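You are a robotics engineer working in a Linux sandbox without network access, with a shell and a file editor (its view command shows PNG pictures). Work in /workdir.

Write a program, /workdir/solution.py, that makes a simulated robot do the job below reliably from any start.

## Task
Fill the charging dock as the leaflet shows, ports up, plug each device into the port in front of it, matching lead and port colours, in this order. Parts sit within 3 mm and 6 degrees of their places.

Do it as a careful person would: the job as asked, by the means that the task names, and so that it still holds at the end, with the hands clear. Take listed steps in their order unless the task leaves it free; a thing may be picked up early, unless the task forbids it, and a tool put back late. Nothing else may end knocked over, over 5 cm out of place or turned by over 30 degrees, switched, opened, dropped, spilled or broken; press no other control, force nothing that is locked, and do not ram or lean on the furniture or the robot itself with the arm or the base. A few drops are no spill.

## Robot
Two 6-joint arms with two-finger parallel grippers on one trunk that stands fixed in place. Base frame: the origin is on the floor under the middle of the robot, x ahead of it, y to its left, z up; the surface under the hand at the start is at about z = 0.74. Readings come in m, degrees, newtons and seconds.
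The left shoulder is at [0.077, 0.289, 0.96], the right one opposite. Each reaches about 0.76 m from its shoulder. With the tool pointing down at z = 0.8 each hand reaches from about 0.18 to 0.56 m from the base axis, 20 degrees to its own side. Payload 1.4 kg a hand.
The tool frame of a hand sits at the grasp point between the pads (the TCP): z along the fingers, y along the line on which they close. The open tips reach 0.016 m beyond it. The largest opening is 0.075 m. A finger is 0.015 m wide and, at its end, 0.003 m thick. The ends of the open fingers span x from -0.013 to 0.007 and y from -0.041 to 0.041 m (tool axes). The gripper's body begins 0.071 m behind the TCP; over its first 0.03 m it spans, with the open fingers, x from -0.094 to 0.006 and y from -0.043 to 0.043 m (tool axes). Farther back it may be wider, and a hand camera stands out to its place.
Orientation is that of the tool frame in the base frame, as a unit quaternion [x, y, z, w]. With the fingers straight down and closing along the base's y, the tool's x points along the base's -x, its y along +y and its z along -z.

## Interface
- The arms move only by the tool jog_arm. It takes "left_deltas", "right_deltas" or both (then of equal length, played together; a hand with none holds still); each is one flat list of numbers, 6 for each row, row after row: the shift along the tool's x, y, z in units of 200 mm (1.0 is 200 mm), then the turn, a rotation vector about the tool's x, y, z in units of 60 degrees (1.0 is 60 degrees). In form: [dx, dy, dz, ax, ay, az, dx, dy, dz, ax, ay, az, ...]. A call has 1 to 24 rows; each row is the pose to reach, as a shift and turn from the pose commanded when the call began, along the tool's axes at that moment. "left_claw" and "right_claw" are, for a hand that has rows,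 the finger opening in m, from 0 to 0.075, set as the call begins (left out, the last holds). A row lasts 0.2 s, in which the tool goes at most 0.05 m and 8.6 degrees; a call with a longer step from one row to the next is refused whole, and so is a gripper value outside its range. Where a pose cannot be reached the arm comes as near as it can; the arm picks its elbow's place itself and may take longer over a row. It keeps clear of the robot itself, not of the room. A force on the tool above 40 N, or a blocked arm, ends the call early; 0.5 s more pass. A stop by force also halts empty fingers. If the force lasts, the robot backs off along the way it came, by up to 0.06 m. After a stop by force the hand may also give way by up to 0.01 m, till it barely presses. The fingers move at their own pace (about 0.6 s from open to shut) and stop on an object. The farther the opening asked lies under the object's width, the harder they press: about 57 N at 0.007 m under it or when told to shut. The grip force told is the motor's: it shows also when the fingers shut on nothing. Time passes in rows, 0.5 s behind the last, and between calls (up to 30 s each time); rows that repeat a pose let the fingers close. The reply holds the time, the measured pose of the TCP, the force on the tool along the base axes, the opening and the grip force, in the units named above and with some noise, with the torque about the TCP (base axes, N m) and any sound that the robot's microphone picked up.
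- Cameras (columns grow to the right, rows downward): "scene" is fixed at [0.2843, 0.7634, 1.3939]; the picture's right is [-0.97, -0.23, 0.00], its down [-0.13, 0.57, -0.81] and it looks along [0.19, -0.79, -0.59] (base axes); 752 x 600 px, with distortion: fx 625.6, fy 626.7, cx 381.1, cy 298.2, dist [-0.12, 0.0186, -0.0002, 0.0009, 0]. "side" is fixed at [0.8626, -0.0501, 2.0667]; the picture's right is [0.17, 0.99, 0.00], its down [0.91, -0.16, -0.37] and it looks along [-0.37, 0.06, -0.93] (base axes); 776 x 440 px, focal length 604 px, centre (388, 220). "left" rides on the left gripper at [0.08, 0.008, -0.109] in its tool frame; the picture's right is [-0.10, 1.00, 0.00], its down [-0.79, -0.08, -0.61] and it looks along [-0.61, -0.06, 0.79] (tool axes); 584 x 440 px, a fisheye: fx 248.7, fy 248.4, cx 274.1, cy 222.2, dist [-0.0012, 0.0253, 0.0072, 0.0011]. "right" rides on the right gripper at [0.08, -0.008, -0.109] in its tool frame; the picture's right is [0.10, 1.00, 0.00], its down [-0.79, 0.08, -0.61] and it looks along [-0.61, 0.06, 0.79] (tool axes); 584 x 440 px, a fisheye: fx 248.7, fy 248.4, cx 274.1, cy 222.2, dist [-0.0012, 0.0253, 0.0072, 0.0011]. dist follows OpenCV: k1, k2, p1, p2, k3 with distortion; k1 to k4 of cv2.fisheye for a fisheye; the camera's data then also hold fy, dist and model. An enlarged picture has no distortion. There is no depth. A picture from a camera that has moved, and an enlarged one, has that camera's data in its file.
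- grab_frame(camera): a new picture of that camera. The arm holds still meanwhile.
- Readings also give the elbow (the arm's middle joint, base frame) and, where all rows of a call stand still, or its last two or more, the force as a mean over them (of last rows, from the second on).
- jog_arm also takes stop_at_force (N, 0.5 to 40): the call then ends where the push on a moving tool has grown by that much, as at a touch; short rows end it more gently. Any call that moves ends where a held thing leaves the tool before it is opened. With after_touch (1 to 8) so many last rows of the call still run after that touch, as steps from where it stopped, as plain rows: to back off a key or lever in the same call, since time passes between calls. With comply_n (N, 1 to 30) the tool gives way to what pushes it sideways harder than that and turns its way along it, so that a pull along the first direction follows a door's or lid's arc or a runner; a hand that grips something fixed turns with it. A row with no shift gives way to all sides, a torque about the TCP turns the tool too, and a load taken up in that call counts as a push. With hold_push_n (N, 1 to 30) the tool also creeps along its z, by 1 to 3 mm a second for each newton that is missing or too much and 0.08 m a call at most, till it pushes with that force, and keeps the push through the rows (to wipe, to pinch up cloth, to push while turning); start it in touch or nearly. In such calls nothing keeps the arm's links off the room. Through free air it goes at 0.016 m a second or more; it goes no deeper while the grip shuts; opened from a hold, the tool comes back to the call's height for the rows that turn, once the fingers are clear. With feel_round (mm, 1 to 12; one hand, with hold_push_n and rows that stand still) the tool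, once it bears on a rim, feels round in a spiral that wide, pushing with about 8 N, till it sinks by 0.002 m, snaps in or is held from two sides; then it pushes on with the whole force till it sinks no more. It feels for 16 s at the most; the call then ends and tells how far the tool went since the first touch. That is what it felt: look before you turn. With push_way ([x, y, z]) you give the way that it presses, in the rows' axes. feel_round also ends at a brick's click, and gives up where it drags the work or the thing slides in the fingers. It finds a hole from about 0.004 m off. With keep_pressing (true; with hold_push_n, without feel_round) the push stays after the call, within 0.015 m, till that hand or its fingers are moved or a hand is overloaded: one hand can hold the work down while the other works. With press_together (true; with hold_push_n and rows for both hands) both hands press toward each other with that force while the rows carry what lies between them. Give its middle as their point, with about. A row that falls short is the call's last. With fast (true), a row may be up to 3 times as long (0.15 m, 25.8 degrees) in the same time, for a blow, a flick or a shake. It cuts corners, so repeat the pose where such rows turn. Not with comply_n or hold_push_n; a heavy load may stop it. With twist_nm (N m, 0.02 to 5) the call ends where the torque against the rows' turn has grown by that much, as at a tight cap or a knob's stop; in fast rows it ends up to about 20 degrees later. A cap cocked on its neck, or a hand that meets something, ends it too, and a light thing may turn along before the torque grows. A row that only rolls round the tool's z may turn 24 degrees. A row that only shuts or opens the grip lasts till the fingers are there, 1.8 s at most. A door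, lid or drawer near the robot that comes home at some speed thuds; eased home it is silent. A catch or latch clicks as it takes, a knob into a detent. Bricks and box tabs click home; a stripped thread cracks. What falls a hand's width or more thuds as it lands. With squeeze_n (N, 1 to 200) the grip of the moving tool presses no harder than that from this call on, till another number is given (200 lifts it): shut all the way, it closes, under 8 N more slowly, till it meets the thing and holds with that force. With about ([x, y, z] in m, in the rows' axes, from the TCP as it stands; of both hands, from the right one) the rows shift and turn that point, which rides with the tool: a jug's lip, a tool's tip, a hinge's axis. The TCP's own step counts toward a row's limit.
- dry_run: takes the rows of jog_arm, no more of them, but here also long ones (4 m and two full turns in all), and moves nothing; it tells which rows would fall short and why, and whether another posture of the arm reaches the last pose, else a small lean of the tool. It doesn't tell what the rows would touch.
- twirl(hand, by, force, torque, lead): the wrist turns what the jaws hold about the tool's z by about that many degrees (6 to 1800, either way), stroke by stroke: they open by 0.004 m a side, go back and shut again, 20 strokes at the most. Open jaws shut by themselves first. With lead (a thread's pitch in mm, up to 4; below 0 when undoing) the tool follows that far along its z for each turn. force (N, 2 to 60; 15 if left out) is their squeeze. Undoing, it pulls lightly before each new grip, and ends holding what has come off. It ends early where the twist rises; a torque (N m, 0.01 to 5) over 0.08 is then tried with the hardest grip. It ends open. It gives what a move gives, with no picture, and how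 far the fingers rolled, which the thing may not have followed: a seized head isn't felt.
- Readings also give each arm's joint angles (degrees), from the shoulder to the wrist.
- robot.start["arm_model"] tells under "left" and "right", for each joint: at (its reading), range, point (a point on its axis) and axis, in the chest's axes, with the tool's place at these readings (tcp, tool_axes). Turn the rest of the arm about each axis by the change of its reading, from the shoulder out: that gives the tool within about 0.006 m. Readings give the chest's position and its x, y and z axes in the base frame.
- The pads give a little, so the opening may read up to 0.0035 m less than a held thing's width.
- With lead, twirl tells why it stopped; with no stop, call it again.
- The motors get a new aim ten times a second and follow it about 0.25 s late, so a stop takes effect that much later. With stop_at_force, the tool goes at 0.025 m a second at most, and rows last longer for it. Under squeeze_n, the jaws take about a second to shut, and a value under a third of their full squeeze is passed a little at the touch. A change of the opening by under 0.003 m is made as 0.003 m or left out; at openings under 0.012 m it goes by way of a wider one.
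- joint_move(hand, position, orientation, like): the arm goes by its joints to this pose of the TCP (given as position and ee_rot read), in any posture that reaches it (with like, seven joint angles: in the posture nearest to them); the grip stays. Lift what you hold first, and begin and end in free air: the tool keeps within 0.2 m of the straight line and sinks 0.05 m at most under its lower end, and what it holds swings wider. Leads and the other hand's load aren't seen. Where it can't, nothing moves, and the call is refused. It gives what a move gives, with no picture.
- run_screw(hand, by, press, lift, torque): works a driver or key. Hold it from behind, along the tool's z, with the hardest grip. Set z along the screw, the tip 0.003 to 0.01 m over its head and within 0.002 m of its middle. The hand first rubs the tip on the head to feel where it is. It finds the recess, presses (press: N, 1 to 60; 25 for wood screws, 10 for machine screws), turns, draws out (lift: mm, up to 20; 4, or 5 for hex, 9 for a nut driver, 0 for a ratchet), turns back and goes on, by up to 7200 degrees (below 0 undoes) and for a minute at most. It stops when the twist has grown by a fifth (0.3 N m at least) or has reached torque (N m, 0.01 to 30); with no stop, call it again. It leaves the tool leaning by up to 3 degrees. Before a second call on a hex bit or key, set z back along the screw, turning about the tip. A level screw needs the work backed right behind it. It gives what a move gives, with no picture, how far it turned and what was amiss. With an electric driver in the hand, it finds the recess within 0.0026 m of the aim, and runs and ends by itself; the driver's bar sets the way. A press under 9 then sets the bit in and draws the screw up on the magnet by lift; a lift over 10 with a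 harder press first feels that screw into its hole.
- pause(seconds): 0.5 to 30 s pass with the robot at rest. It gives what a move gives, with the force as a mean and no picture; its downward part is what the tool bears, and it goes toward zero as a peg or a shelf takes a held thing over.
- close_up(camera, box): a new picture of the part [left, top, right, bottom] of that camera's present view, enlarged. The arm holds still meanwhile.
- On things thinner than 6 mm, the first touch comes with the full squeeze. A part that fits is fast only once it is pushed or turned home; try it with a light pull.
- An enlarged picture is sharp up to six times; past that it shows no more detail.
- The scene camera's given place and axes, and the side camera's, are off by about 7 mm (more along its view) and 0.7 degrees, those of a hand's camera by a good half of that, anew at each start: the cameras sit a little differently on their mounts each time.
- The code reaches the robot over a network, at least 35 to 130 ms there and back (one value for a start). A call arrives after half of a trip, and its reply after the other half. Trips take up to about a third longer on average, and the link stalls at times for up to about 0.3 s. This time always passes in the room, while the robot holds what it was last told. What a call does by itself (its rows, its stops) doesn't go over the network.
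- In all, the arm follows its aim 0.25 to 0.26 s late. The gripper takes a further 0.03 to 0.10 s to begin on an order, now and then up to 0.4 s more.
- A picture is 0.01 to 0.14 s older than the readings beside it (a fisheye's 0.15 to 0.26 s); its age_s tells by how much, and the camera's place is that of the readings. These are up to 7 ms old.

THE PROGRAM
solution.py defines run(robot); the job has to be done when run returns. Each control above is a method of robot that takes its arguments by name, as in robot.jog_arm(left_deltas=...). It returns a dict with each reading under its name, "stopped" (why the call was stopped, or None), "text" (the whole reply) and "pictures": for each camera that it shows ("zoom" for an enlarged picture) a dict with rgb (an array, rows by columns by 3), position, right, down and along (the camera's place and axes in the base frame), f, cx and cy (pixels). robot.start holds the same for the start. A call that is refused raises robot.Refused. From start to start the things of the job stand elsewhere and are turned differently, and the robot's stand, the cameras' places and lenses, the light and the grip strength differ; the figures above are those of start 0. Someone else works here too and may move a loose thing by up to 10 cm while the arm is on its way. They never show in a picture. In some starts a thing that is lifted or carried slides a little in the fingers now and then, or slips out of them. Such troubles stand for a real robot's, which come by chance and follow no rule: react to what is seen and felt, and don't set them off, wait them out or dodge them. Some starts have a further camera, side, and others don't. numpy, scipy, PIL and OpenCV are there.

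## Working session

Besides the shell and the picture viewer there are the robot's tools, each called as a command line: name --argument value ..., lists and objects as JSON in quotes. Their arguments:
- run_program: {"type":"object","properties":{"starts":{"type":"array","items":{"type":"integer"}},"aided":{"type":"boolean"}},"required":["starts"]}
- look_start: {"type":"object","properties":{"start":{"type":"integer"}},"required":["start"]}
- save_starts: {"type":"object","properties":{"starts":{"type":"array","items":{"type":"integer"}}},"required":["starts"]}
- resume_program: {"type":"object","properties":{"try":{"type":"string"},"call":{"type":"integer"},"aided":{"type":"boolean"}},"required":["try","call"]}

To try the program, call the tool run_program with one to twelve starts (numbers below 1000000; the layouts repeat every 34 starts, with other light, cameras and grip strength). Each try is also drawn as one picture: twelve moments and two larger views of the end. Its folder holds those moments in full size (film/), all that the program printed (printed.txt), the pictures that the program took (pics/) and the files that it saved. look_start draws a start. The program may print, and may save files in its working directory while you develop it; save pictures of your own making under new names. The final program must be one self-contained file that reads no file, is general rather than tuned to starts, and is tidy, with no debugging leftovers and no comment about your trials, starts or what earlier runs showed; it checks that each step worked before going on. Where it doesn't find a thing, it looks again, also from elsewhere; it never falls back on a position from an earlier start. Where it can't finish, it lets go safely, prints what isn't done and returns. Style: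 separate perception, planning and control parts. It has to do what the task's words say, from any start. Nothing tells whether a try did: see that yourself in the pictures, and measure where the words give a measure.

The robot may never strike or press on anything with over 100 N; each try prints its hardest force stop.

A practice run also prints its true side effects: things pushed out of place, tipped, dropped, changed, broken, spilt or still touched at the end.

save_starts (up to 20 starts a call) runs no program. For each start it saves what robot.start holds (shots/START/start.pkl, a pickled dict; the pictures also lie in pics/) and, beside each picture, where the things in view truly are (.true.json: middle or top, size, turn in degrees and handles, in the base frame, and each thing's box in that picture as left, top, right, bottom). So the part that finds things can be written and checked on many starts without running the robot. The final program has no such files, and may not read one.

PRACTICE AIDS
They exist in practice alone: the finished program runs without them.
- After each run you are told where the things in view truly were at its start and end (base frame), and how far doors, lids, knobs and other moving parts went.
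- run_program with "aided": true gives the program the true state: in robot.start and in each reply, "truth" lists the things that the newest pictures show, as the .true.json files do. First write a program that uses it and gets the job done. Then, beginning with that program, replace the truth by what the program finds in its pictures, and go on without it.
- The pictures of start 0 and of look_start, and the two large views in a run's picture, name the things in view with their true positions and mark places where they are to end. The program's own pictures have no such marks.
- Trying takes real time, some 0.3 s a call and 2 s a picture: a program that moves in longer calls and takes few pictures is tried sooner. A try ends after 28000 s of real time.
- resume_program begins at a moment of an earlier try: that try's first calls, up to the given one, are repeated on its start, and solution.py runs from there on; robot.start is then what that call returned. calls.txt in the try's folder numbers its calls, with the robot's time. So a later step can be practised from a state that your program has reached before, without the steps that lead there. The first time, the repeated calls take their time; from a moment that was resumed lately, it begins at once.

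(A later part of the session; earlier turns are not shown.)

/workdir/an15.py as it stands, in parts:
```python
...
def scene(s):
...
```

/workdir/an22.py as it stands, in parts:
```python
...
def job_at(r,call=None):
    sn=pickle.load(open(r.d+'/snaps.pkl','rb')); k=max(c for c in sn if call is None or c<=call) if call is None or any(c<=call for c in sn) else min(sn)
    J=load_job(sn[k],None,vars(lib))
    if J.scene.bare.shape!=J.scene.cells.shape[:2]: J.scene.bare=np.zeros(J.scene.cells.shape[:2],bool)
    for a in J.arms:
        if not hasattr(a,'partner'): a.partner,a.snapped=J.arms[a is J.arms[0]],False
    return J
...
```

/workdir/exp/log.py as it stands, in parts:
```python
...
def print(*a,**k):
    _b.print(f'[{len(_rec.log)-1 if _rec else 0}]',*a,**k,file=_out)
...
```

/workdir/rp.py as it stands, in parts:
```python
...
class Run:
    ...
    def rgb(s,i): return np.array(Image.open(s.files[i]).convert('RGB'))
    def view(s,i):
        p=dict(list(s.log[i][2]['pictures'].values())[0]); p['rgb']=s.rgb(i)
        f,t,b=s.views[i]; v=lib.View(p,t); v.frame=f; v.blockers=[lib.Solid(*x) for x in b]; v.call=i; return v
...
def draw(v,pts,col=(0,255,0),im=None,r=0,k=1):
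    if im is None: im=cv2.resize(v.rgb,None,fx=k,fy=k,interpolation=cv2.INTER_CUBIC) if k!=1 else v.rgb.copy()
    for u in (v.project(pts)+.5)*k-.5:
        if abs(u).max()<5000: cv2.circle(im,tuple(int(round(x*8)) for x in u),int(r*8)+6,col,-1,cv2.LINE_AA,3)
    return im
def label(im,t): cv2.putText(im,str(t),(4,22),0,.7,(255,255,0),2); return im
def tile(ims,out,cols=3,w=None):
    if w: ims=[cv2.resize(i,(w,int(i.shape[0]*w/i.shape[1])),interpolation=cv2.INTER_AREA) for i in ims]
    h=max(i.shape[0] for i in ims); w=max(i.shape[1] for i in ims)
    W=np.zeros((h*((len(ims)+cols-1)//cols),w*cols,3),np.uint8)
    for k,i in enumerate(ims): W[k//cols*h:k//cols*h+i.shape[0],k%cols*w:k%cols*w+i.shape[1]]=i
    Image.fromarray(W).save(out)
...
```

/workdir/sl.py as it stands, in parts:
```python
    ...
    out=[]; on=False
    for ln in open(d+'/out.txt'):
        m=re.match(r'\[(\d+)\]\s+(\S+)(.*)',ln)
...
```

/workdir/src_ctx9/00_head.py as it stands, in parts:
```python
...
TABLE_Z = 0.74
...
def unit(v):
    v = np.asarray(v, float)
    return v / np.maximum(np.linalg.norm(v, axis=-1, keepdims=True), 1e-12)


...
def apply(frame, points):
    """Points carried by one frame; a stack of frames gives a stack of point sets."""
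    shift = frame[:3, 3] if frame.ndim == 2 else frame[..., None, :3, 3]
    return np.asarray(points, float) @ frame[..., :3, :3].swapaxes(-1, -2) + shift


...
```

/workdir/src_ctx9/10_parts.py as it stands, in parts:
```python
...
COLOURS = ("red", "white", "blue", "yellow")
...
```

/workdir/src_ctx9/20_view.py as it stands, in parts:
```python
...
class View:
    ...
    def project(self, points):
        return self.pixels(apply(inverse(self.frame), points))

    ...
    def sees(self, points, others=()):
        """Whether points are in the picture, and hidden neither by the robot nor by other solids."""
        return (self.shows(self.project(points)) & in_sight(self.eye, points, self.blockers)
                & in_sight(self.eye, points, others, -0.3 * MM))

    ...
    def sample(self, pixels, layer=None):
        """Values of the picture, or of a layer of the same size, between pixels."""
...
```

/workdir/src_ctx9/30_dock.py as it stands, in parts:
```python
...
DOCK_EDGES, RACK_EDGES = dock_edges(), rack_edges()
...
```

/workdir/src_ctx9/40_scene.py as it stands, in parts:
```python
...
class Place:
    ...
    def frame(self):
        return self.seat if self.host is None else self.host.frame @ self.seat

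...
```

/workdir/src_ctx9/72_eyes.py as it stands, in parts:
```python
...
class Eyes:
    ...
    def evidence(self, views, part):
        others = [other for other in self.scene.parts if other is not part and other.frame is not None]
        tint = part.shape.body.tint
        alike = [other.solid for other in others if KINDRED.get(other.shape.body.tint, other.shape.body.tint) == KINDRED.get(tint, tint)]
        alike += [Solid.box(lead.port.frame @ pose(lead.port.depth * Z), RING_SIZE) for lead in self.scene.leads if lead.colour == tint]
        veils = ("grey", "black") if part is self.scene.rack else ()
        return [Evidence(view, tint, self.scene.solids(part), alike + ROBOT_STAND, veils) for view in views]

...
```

```bash
cd /workdir && cat rp.py; cat fits.py; cat an36.py; cat an45.py; python3 - <<'E'
from rp import *
r=Run('024_start35')
print([(k,r.files[k].split('/')[-1]) for k in r.files if 612<=k<=745])
E
```

```text
import pickle,glob,json,numpy as np,cv2
from PIL import Image
import lib
np.set_printoptions(linewidth=200,suppress=True,precision=2)
U=np.r_[[1000]*3,[57.3]*3]; lib.U=U
class Run:
    def __init__(s,d):
        s.d=d=d if '/' in d else glob.glob(f'runs/{d}')[0]
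        s.log,s.notes,s.views=pickle.load(open(f'{d}/log.pkl','rb'))
        fs=sorted((f for f in glob.glob(f'{d}/pics/*.png') if not f.split('/')[-1].startswith('000_')),key=lambda f:int(f.split('/')[-1].split('_')[0]))
        ks=[k for k,l in enumerate(s.log) if k and l[2].get('pictures')]
        s.files=dict(zip(ks[::-1],fs[::-1])); s.seed=int(d.split('start')[-1].split('_')[0])
    def rgb(s,i): return np.array(Image.open(s.files[i]).convert('RGB'))
    def view(s,i):
        p=dict(list(s.log[i][2]['pictures'].values())[0]); p['rgb']=s.rgb(i)
        f,t,b=s.views[i]; v=lib.View(p,t); v.frame=f; v.blockers=[lib.Solid(*x) for x in b]; v.call=i; return v
    def tagged(s,*t): return [n for n in s.notes if n[:len(t)]==t]
def draw(v,pts,col=(0,255,0),im=None,r=0,k=1):
    if im is None: im=cv2.resize(v.rgb,None,fx=k,fy=k,interpolation=cv2.INTER_CUBIC) if k!=1 else v.rgb.copy()
    for u in (v.project(pts)+.5)*k-.5:
        if abs(u).max()<5000: cv2.circle(im,tuple(int(round(x*8)) for x in u),int(r*8)+6,col,-1,cv2.LINE_AA,3)
    return im
def label(im,t): cv2.putText(im,str(t),(4,22),0,.7,(255,255,0),2); return im
def tile(ims,out,cols=3,w=None):
    if w: ims=[cv2.resize(i,(w,int(i.shape[0]*w/i.shape[1])),interpolation=cv2.INTER_AREA) for i in ims]
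    h=max(i.shape[0] for i in ims); w=max(i.shape[1] for i in ims)
    W=np.zeros((h*((len(ims)+cols-1)//cols),w*cols,3),np.uint8)
    for k,i in enumerate(ims): W[k//cols*h:k//cols*h+i.shape[0],k%cols*w:k%cols*w+i.shape[1]]=i
    Image.fromarray(W).save(out)
def true_scene(seed,dock,off):
    from tr import truth
    from lib import Scene,flat_pose,inverse,RACK_SLOTS,resting,LYING,turn,Y
    S=Scene(); S.dock=dock; T=truth(seed)
    def fr(t): return flat_pose(t['centre'][0]+off[0],t['centre'][1]+off[1],t['foot_top_z'][0],t['yaw']+90)
    for p,n in zip(S.devices,('small phone','big battery pack','slim battery pack','pocket speaker')):
        if n in T: p.frame=fr(T[n])
    S.rack.frame=S.devices[0].frame@inverse(RACK_SLOTS[0])
    for p,F in zip(S.dividers,RACK_SLOTS[1:]): p.frame=S.rack.frame@F
    for p in S.wide_plugs+S.narrow_plugs:
        t=T.get(p.shape.name)
        if t: p.frame=resting(p.shape,LYING[0],np.array(t['centre'])+(*off,0),t['yaw']-90)@lib.pose((0,0,p.shape.body.centre[2]-p.shape.size[2]/2))
    return S
OFF={3:(.004,-.0046),5:(-.0038,.009),10:(0,-.013),13:(.009,-.002),14:(-.003,.0045),26:(.013,-.0087)}
import sys
from rp import *
from lib import *
SH={s.name:s for s in (DIVIDER,RACK,*DEVICES,*WIDE_PLUGS,*NARROW_PLUGS)}
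def show(r,calls,cols=3,w=520,out='pics/a.png',crop=False):
    ims=[]
    for c in calls:
        v=r.view(c); im=v.rgb.copy(); P=None
        for n in r.notes:
            if n[0]=='fit' and n[1]==c:
                P=apply(n[3],shape_edges(SH[n[2]],v,n[3]).points); draw(v,P,im=im)
        for n in r.tagged('dock'): draw(v,apply(n[1],DOCK_EDGES.points),(255,0,255),im=im)
        ims.append(label(im,c))
    tile(ims,out,cols,w)
if __name__=='__main__':
    r=Run(sys.argv[1]); show(r,[int(x) for x in sys.argv[4:]],int(sys.argv[2]),int(sys.argv[3]))
import sys
from an22 import *
from fits import SH
def crop(r,c,J,place,half=0.016,size=520,model=True):
    v=r.view(c); m=place.frame@pose(place.depth*Z); u=v.project(m[:3,3]+0.004*Z); k=np.linalg.norm(v.project(m[:3,3]+0.004*Z+v.frame[:3,0]*half)-u); s=size/2/k
    M=np.array([[s,0,size/2-s*u[0]],[0,s,size/2-s*u[1]]]); im=cv2.warpAffine(v.rgb,M,(size,size),flags=cv2.INTER_CUBIC)
    im=(255*(im/255.)**0.7).astype(np.uint8)
    def dr(P,col):
        for p in v.project(P)*s+M[:,2]:
            if abs(p).max()<4000: cv2.circle(im,tuple(int(round(x*8)) for x in p),10,col,-1,cv2.LINE_AA,3)
    if model:
        dr(J.scene.landmarks(place,v).points,(255,0,255))
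        for n in r.notes:
            if n[0]=='fit' and n[1]==c: dr(apply(n[3],shape_edges(SH[n[2]],v,n[3]).points),(0,255,0))
    return label(im,c)
if __name__=='__main__':
    r=Run(sys.argv[1]); cs=[int(x) for x in sys.argv[4:]]; J=job_at(r,cs[0]); lead=J.scene.leads[int(sys.argv[2])]
    tile([crop(r,c,J,lead.socket if sys.argv[3]=='n' else lead.port) for c in cs],'pics/a.png',3)
from an22 import *
class R: d='runs/023_start20'
J=job_at(R,446); S=J.scene; lead=S.leads[2]; p=lead.narrow
it=Itinerary(p,[lead.socket],[],0,J.planners,S.solids(p))
here=[Place(p.grip_frame,0)]
print(p.grip_frame.round(3))
for w,(h,g) in enumerate(it.ways):
    a=it.efforts_at(here,h,g,0.016)[0]; b=it.efforts_at([lead.socket],h,g,0.007)[0]
    if np.isfinite(a).any() or np.isfinite(b).any(): print(w,h,Rotation.from_matrix(g.tool[:3,:3]@DOWN).as_euler('ZYX',True).round(),a,b)
print([(q.shape.name,q.frame[:3,3]) for q in S.plugs if q.frame is not None])
print(lead.socket.frame.round(3))
print('----')
pl=J.planners[1]; g=it.ways[46][1]; T=p.grip_frame@g.tool
P=np.array([T,shifted(T,0.025*Z),shifted(T,0.035*Z)])
print(pl.slack(P),pl.clearance(P,S.solids(p),(g.width,g.opening(0.016))),pl.clearance(P,[],(g.width,g.opening(0.016))))
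for k,s in enumerate(S.solids(p)):
    c=pl.clearance(P,[s],g.width)
    if c.min()<0.0005: print(k,c,s.corners.mean(0))
print(pl.chain.links(pl.chain.solve(T)[0])[0])
[(741, '797_zoom.png'), (738, '793_zoom.png'), (735, '790_zoom.png'), (733, '788_zoom.png'), (730, '785_zoom.png'), (728, '783_zoom.png'), (716, '771_zoom.png'), (712, '767_zoom.png'), (710, '765_zoom.png'), (708, '763_zoom.png'), (706, '761_zoom.png'), (704, '758_zoom.png'), (693, '747_zoom.png'), (690, '744_zoom.png'), (688, '742_zoom.png'), (686, '740_zoom.png'), (684, '738_zoom.png'), (682, '736_zoom.png'), (679, '733_side.png'), (678, '732_scene.png'), (675, '729_right.png'), (673, '727_right.png'), (671, '725_right.png'), (669, '723_right.png'), (665, '719_left.png'), (663, '717_left.png'), (661, '715_left.png'), (659, '713_left.png'), (657, '711_zoom.png'), (654, '708_zoom.png'), (651, '705_side.png'), (650, '704_scene.png'), (647, '701_right.png'), (645, '699_right.png'), (642, '695_right.png'), (639, '692_right.png'), (635, '688_zoom.png'), (632, '685_zoom.png'), (630, '683_zoom.png'), (627, '680_zoom.png'), (623, '676_zoom.png'), (621, '674_zoom.png'), (619, '672_zoom.png'), (616, '669_zoom.png')]
```

```bash
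cd /workdir && python3 fits.py 024_start35 3 600 619 621 623 682 684 686 690 712 738
```

```text
(no output)
```

View /workdir/pics/a.png

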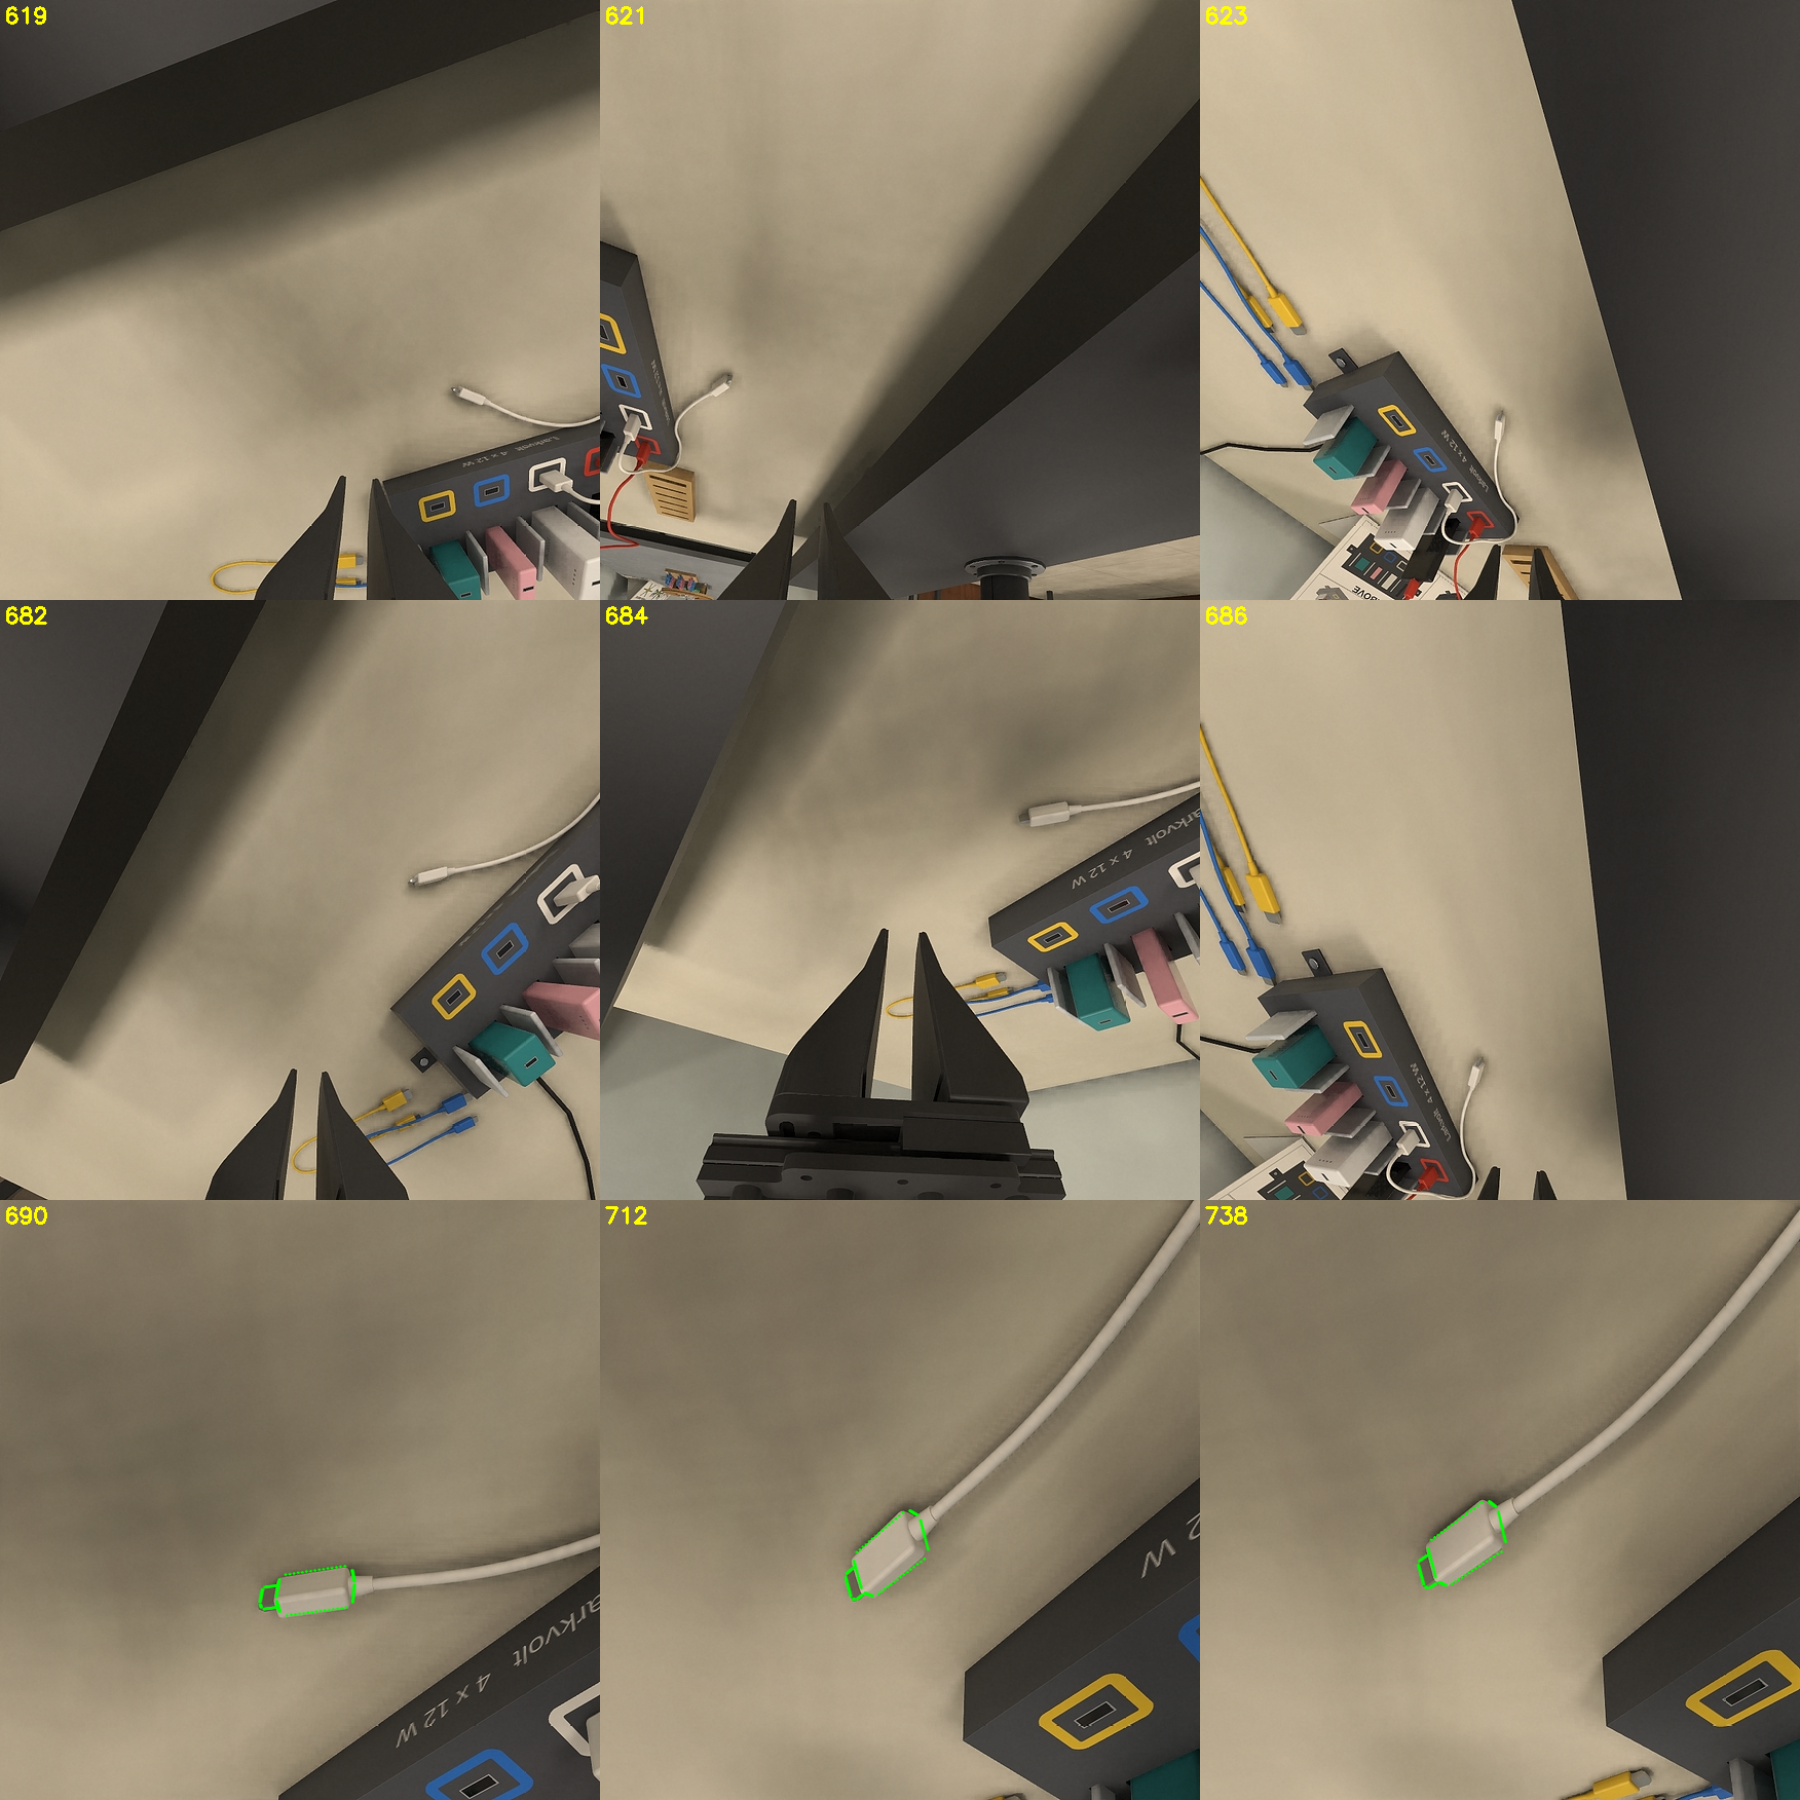

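```bash
cd /workdir && cat > an47.py <<'E'
import sys
from an22 import *
r=Run(sys.argv[1]); cs=[int(x) for x in sys.argv[3:]]; J=job_at(r,cs[0]); lead=J.scene.leads[int(sys.argv[2])]
lead.wide.frame=lead.port.frame; lead.wide.place=lead.port
views=[r.view(c) for c in cs]; ev=J.eyes.evidence(views,lead.narrow)
ims=[]
for v,e in zip(views,ev):
    im=v.rgb.copy(); draw(v,apply(J.scene.dock,DOCK_EDGES.points),(255,0,255),im=im); ims.append(label(im,v.call))
for v,e in zip(views,ev):
    ims.append(np.repeat((e.layer*255).astype(np.uint8)[...,None],3,2))
tile(ims,'pics/a.png',len(cs),520)
print([ (v.width,v.focal[0],v.table) for v in views])
E
python3 an47.py 024_start35 1 619 621 623; sed -n 1,140p src/20_view.py
```

```text
[(584, np.float64(303.6), array([171.81, 157.73, 131.34], dtype=float32)), (584, np.float64(306.3), array([171.55, 157.43, 130.96], dtype=float32)), (584, np.float64(375.6), array([195.72, 179.48, 150.32], dtype=float32))]

# ======================================================================
# Perception: pictures and edge fitting
# ======================================================================

class View:
    """A picture with its lens, and the camera's pose in the base frame."""

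    def __init__(self, picture, table=None):
        self.rgb = picture["rgb"]
        self.height, self.width = self.rgb.shape[:2]
        self.focal = np.array([picture["f"], picture.get("fy", picture["f"])], float)
        self.centre = np.array([picture["cx"], picture["cy"]], float)
        self.lens = picture.get("model")
        self.dist = np.array(picture.get("dist", []), float)
        axes = np.array([picture["right"], picture["down"], picture["along"]], float).T
        self.told = pose(picture["position"], Rotation.from_matrix(axes).as_matrix())
        self.frame = self.told
        self.blockers = []
        self.image = cv2.GaussianBlur(self.rgb.astype(np.float32), (0, 0), 0.7)
        self.table = self.table_colour() if table is None else table
        colours = self.image[::5, ::5].reshape(-1, 3)
        for _ in range(2):
            bare = likeness(colours / self.table, "table") > 0.5
            if bare.mean() > 0.12:
                self.table = np.median(colours[bare], axis=0)

    @property
    def eye(self):
        return self.frame[:3, 3]

    def pixels(self, points):
        """Pixels of points that are given in the camera's own axes."""
        points = np.asarray(points, float)
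        side, depth = points[..., :2], points[..., 2:]
        if self.lens == "fisheye":
            radius = np.maximum(np.linalg.norm(side, axis=-1, keepdims=True), 1e-9)
            angle = np.arctan2(radius, depth)
            flat = side / radius * angle * np.polyval(np.r_[self.dist[::-1], 1], angle ** 2)
            return np.where(angle < 1.13, flat * self.focal + self.centre, -1e4)
        flat = side / np.maximum(depth, 1e-4)
        if self.lens:
            k1, k2, p1, p2, k3 = self.dist
            x, y = flat[..., 0], flat[..., 1]
            r2 = np.minimum(x * x + y * y, 1.5)
            gain = 1 + r2 * (k1 + r2 * (k2 + r2 * k3))
            flat = np.stack([x * gain + 2 * p1 * x * y + p2 * (r2 + 2 * x * x),
                             y * gain + p1 * (r2 + 2 * y * y) + 2 * p2 * x * y], -1)
        return np.clip(flat * self.focal + self.centre, -1e4, 1e4)

    def project(self, points):
        return self.pixels(apply(inverse(self.frame), points))

    def rays(self, pixels):
        """Unit directions, in the base frame, of the lines of sight through pixels."""
        pixels = np.asarray(pixels, float).reshape(-1, 1, 2)
        matrix = np.array([[self.focal[0], 0, self.centre[0]], [0, self.focal[1], self.centre[1]], [0, 0, 1]])
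        if self.lens == "fisheye":
            flat = cv2.fisheye.undistortPoints(pixels, matrix, self.dist)
        else:
            flat = cv2.undistortPoints(pixels, matrix, self.dist if self.lens else None)
        flat = flat.reshape(-1, 2)
        return unit(np.c_[flat, np.ones(len(flat))]) @ self.frame[:3, :3].T

    def on_level(self, pixels, z):
        rays = self.rays(pixels)
        return self.eye + rays * ((z - self.eye[2]) / np.minimum(rays[:, 2], -1e-3))[:, None]

    def shows(self, pixels, margin=2):
        u, v = pixels[..., 0], pixels[..., 1]
        return (u >= margin) & (v >= margin) & (u < self.width - 1 - margin) & (v < self.height - 1 - margin)

    def sees(self, points, others=()):
        """Whether points are in the picture, and hidden neither by the robot nor by other solids."""
        return (self.shows(self.project(points)) & in_sight(self.eye, points, self.blockers)
                & in_sight(self.eye, points, others, -0.3 * MM))

    def box_around(self, points, margin):
        """The part of the picture that holds some points, no smaller than enlarging is worth."""
        pixels = self.project(points)
        pixels = pixels[pixels[:, 0] > -1e3]
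        if not len(pixels):
            raise Setback("the camera looks the wrong way")
        size = np.array([self.width, self.height]) - 1
        low, high = np.clip(pixels.min(0) - margin, 0, size), np.clip(pixels.max(0) + margin, 0, size)
        half = np.maximum((high - low) / 2, 42)
        middle = np.clip((low + high) / 2, half, size - half)
        return [int(value) for value in np.r_[middle - half, middle + half]]

    def sample(self, pixels, layer=None):
        """Values of the picture, or of a layer of the same size, between pixels."""
        layer = self.image if layer is None else layer
        flat = pixels.reshape(-1, 2).astype(np.float32)
        padded = np.resize(flat, (len(flat) // 256 + 1, 256, 2))
        values = cv2.remap(layer, padded[..., 0], padded[..., 1], cv2.INTER_LINEAR)
        values = values.reshape((-1,) + layer.shape[2:])[:len(flat)]
        return values.reshape(pixels.shape[:-1] + layer.shape[2:])

    def table_colour(self):
        """The commonest light colour among the pixels that look at the work area."""
        pixels = self.project(level_grid((0.2, 0.7), (-0.55, 0.5), TABLE_Z, 0.006))
        colours = self.sample(pixels[self.shows(pixels)])
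        if len(colours) < 30:
            colours = self.image[::6, ::6].reshape(-1, 3)
        light = colours[colours[:, 1] > 0.6 * np.percentile(colours[:, 1], 90)]
        return np.maximum(np.median(light, axis=0), 1.0)


def level_grid(xs, ys, z, step):
    x, y = np.meshgrid(np.arange(*xs, step), np.arange(*ys, step), indexing="ij")
    return np.stack([x, y, np.full_like(x, z)], -1)


def likeness(ratios, name):
    """How much colours, as multiples of the table's, resemble a tint under some shading."""
    tint = TINTS[name]
    logs = np.log(np.maximum(ratios, 0.02) / tint.ratios)
    shade = logs.mean(-1)
    hue = np.sum((logs - shade[..., None]) ** 2, -1)
    return np.exp(-0.5 * (hue / tint.hue_spread ** 2 + (shade / tint.shade_spread) ** 2))


@dataclass
class Edges:
    """Points on edges, each with the edge's direction and a direction across it.

    `contrast` is the change of colour to expect when crossing that way, zero if unknown.
    `inside` then names the tint that is left behind, if that is known. `inward` limits the
    search on that side, where another edge runs close by.
    """
    points: np.ndarray
    along: np.ndarray
    across: np.ndarray
    contrast: np.ndarray
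    inside: np.ndarray
    inward: np.ndarray

    @staticmethod
    def line(start, end, across, inside="", outside="", step=2 * MM, inward=np.inf):
        start, end = np.asarray(start, float), np.asarray(end, float)
```

View /workdir/pics/a.png

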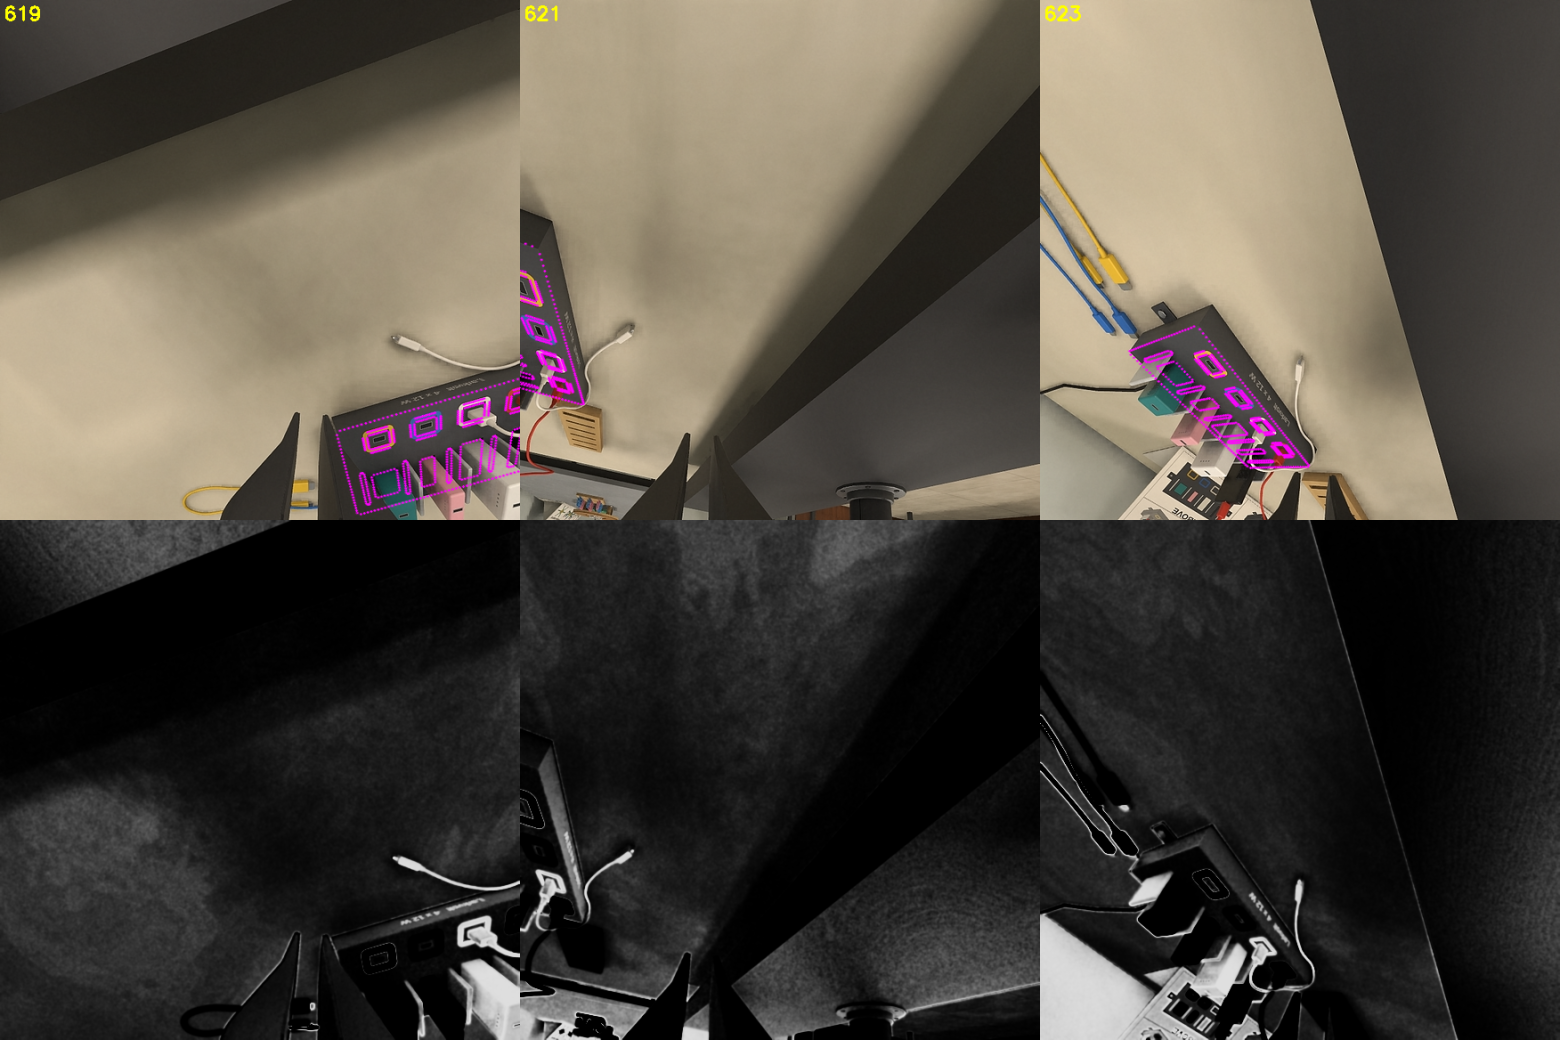

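```bash
cd /workdir && ls runs/024_start35 runs/024_start35/film; python3 - <<'E'
from rp import *
r=Run('024_start35')
ims=[]
for c in (650,651,704,706,708,728):
    im=r.rgb(c)
    if c==650: im=cv2.resize(im[200:420,230:450],None,fx=3,fy=3,interpolation=cv2.INTER_CUBIC)
    if c==651: im=cv2.resize(im[130:330,330:530],None,fx=3,fy=3,interpolation=cv2.INTER_CUBIC)
    ims.append(label(im.copy(),c))
tile(ims,'pics/a.png',3,580)
E
```

```text
runs/024_start35:
calls.txt
film
film.png
log.pkl
out.txt
pics
printed.txt
snaps.pkl
solution.py

runs/024_start35/film:
00_0s.png
01_46s.png
02_127s.png
03_212s.png
04_333s.png
05_523s.png
06_761s.png
07_934s.png
08_1154s.png
09_1341s.png
10_1740s.png
11_2106s.png
```

View /workdir/pics/a.png

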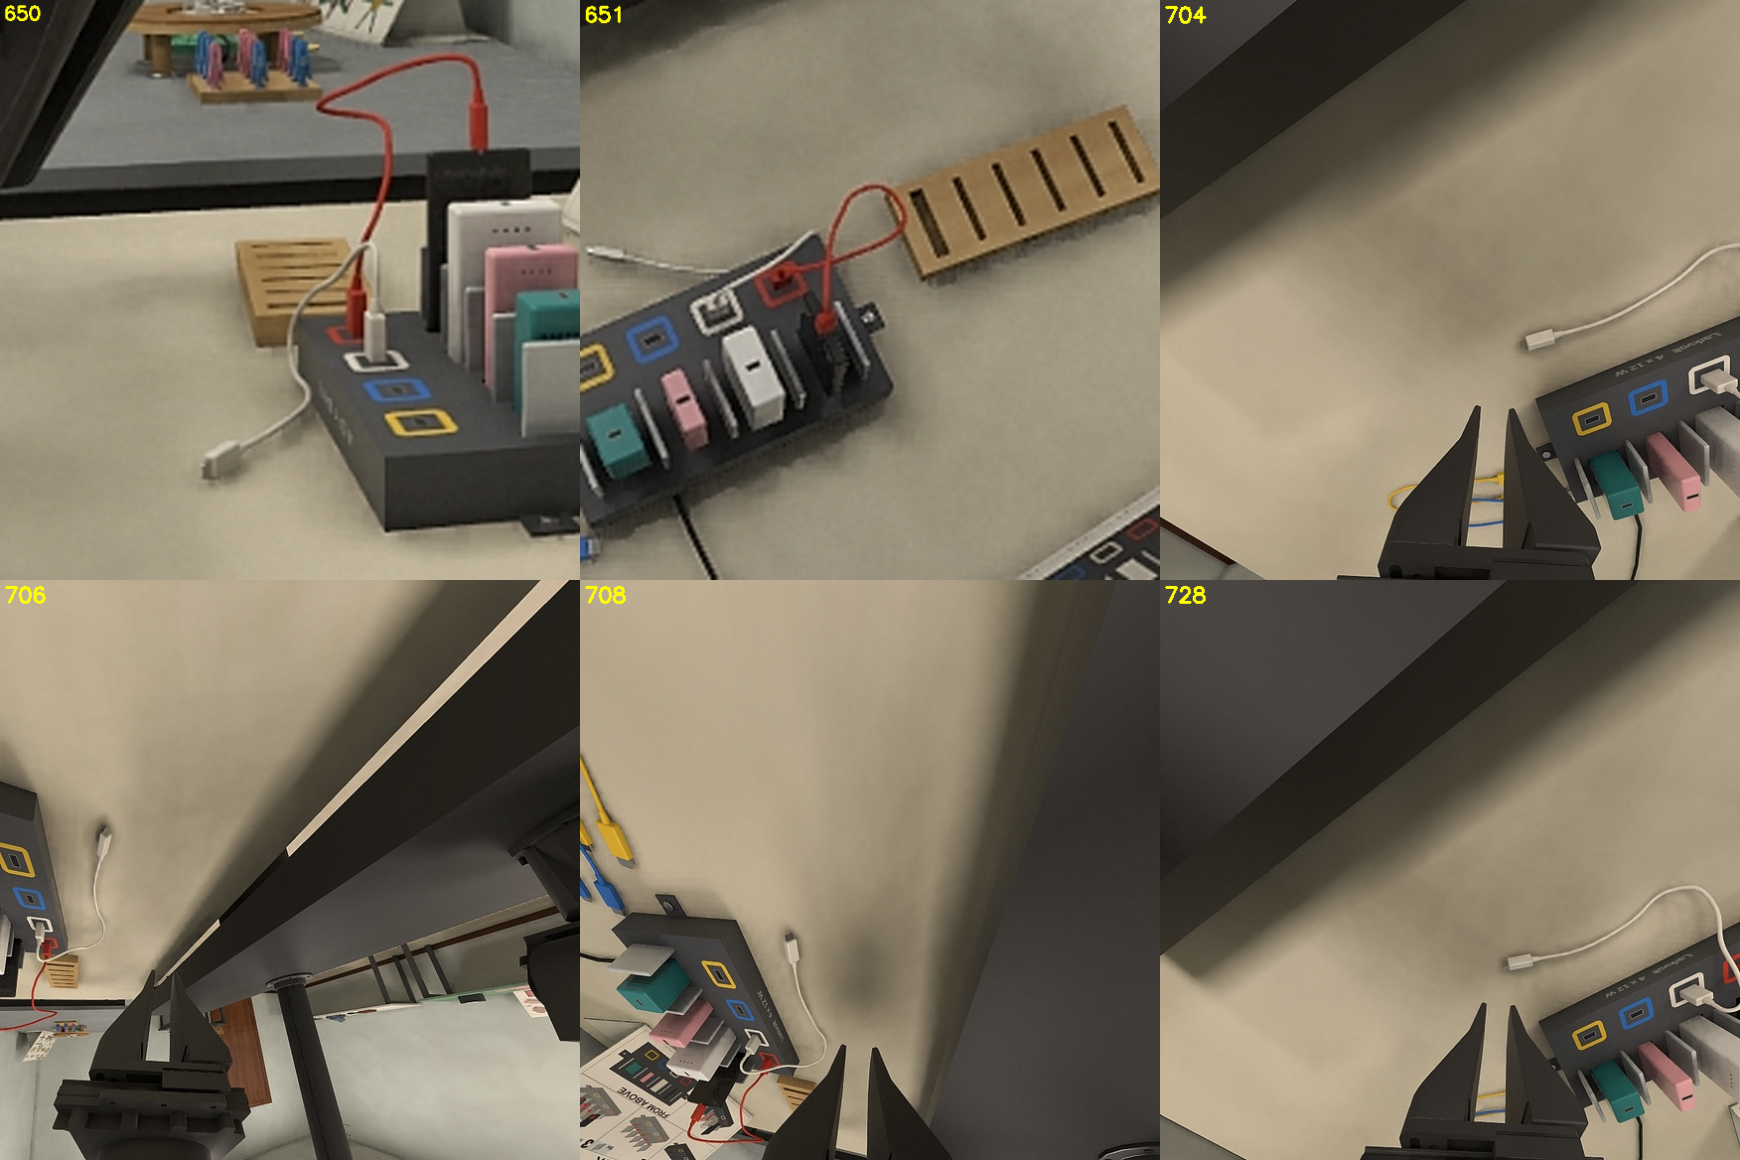

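```bash
cd /workdir && cat > an48.py <<'E'
import sys,re,glob
from an22 import *
ims=[]
for d in sorted(glob.glob('runs/'+sys.argv[1])):
    r=Run(d); cur=None
    for ln in open(d+'/out.txt'):
        m=re.match(r'\[(\d+)\]\s+PICK (\w+) (\w+)',ln)
        if m: cur=(m[2],m[3])
        m=re.match(r'\[(\d+)\]\s+down.*True',ln)
        if m and cur[0]=='wide':
            c=int(m[1]); J=job_at(r,c); lead=J.scene.leads[COLOURS.index(cur[1])]
            ks=sorted(k for k in r.files if c+4<k<c+14 and k in r.views)[:3]
            if not ks: continue
            D=J.scene.dock; port=lead.port.frame[:3,3]
            g=np.stack(np.meshgrid(np.arange(0.12,-0.28,-0.0012),np.arange(0.16,-0.28,-0.0012),indexing='ij'),-1)
            P=np.concatenate([g+port[:2],np.full(g.shape[:2]+(1,),TABLE_Z+0.004)],-1)
            vs=[r.view(k) for k in ks]
            v=max(vs,key=lambda v:v.sees(P[60:220:8,40:260:8]).mean()+0.3*unit(v.eye-port)[2])
            im=v.sample(v.project(P),v.rgb).copy()
            ims.append(label(im,f'{r.seed} {cur[1]} {v.call}'))
tile(ims[:15],'pics/a.png',5); tile(ims[15:],'pics/b.png',5); print(len(ims))
E
python3 an48.py '024*'
```

```text
24
```

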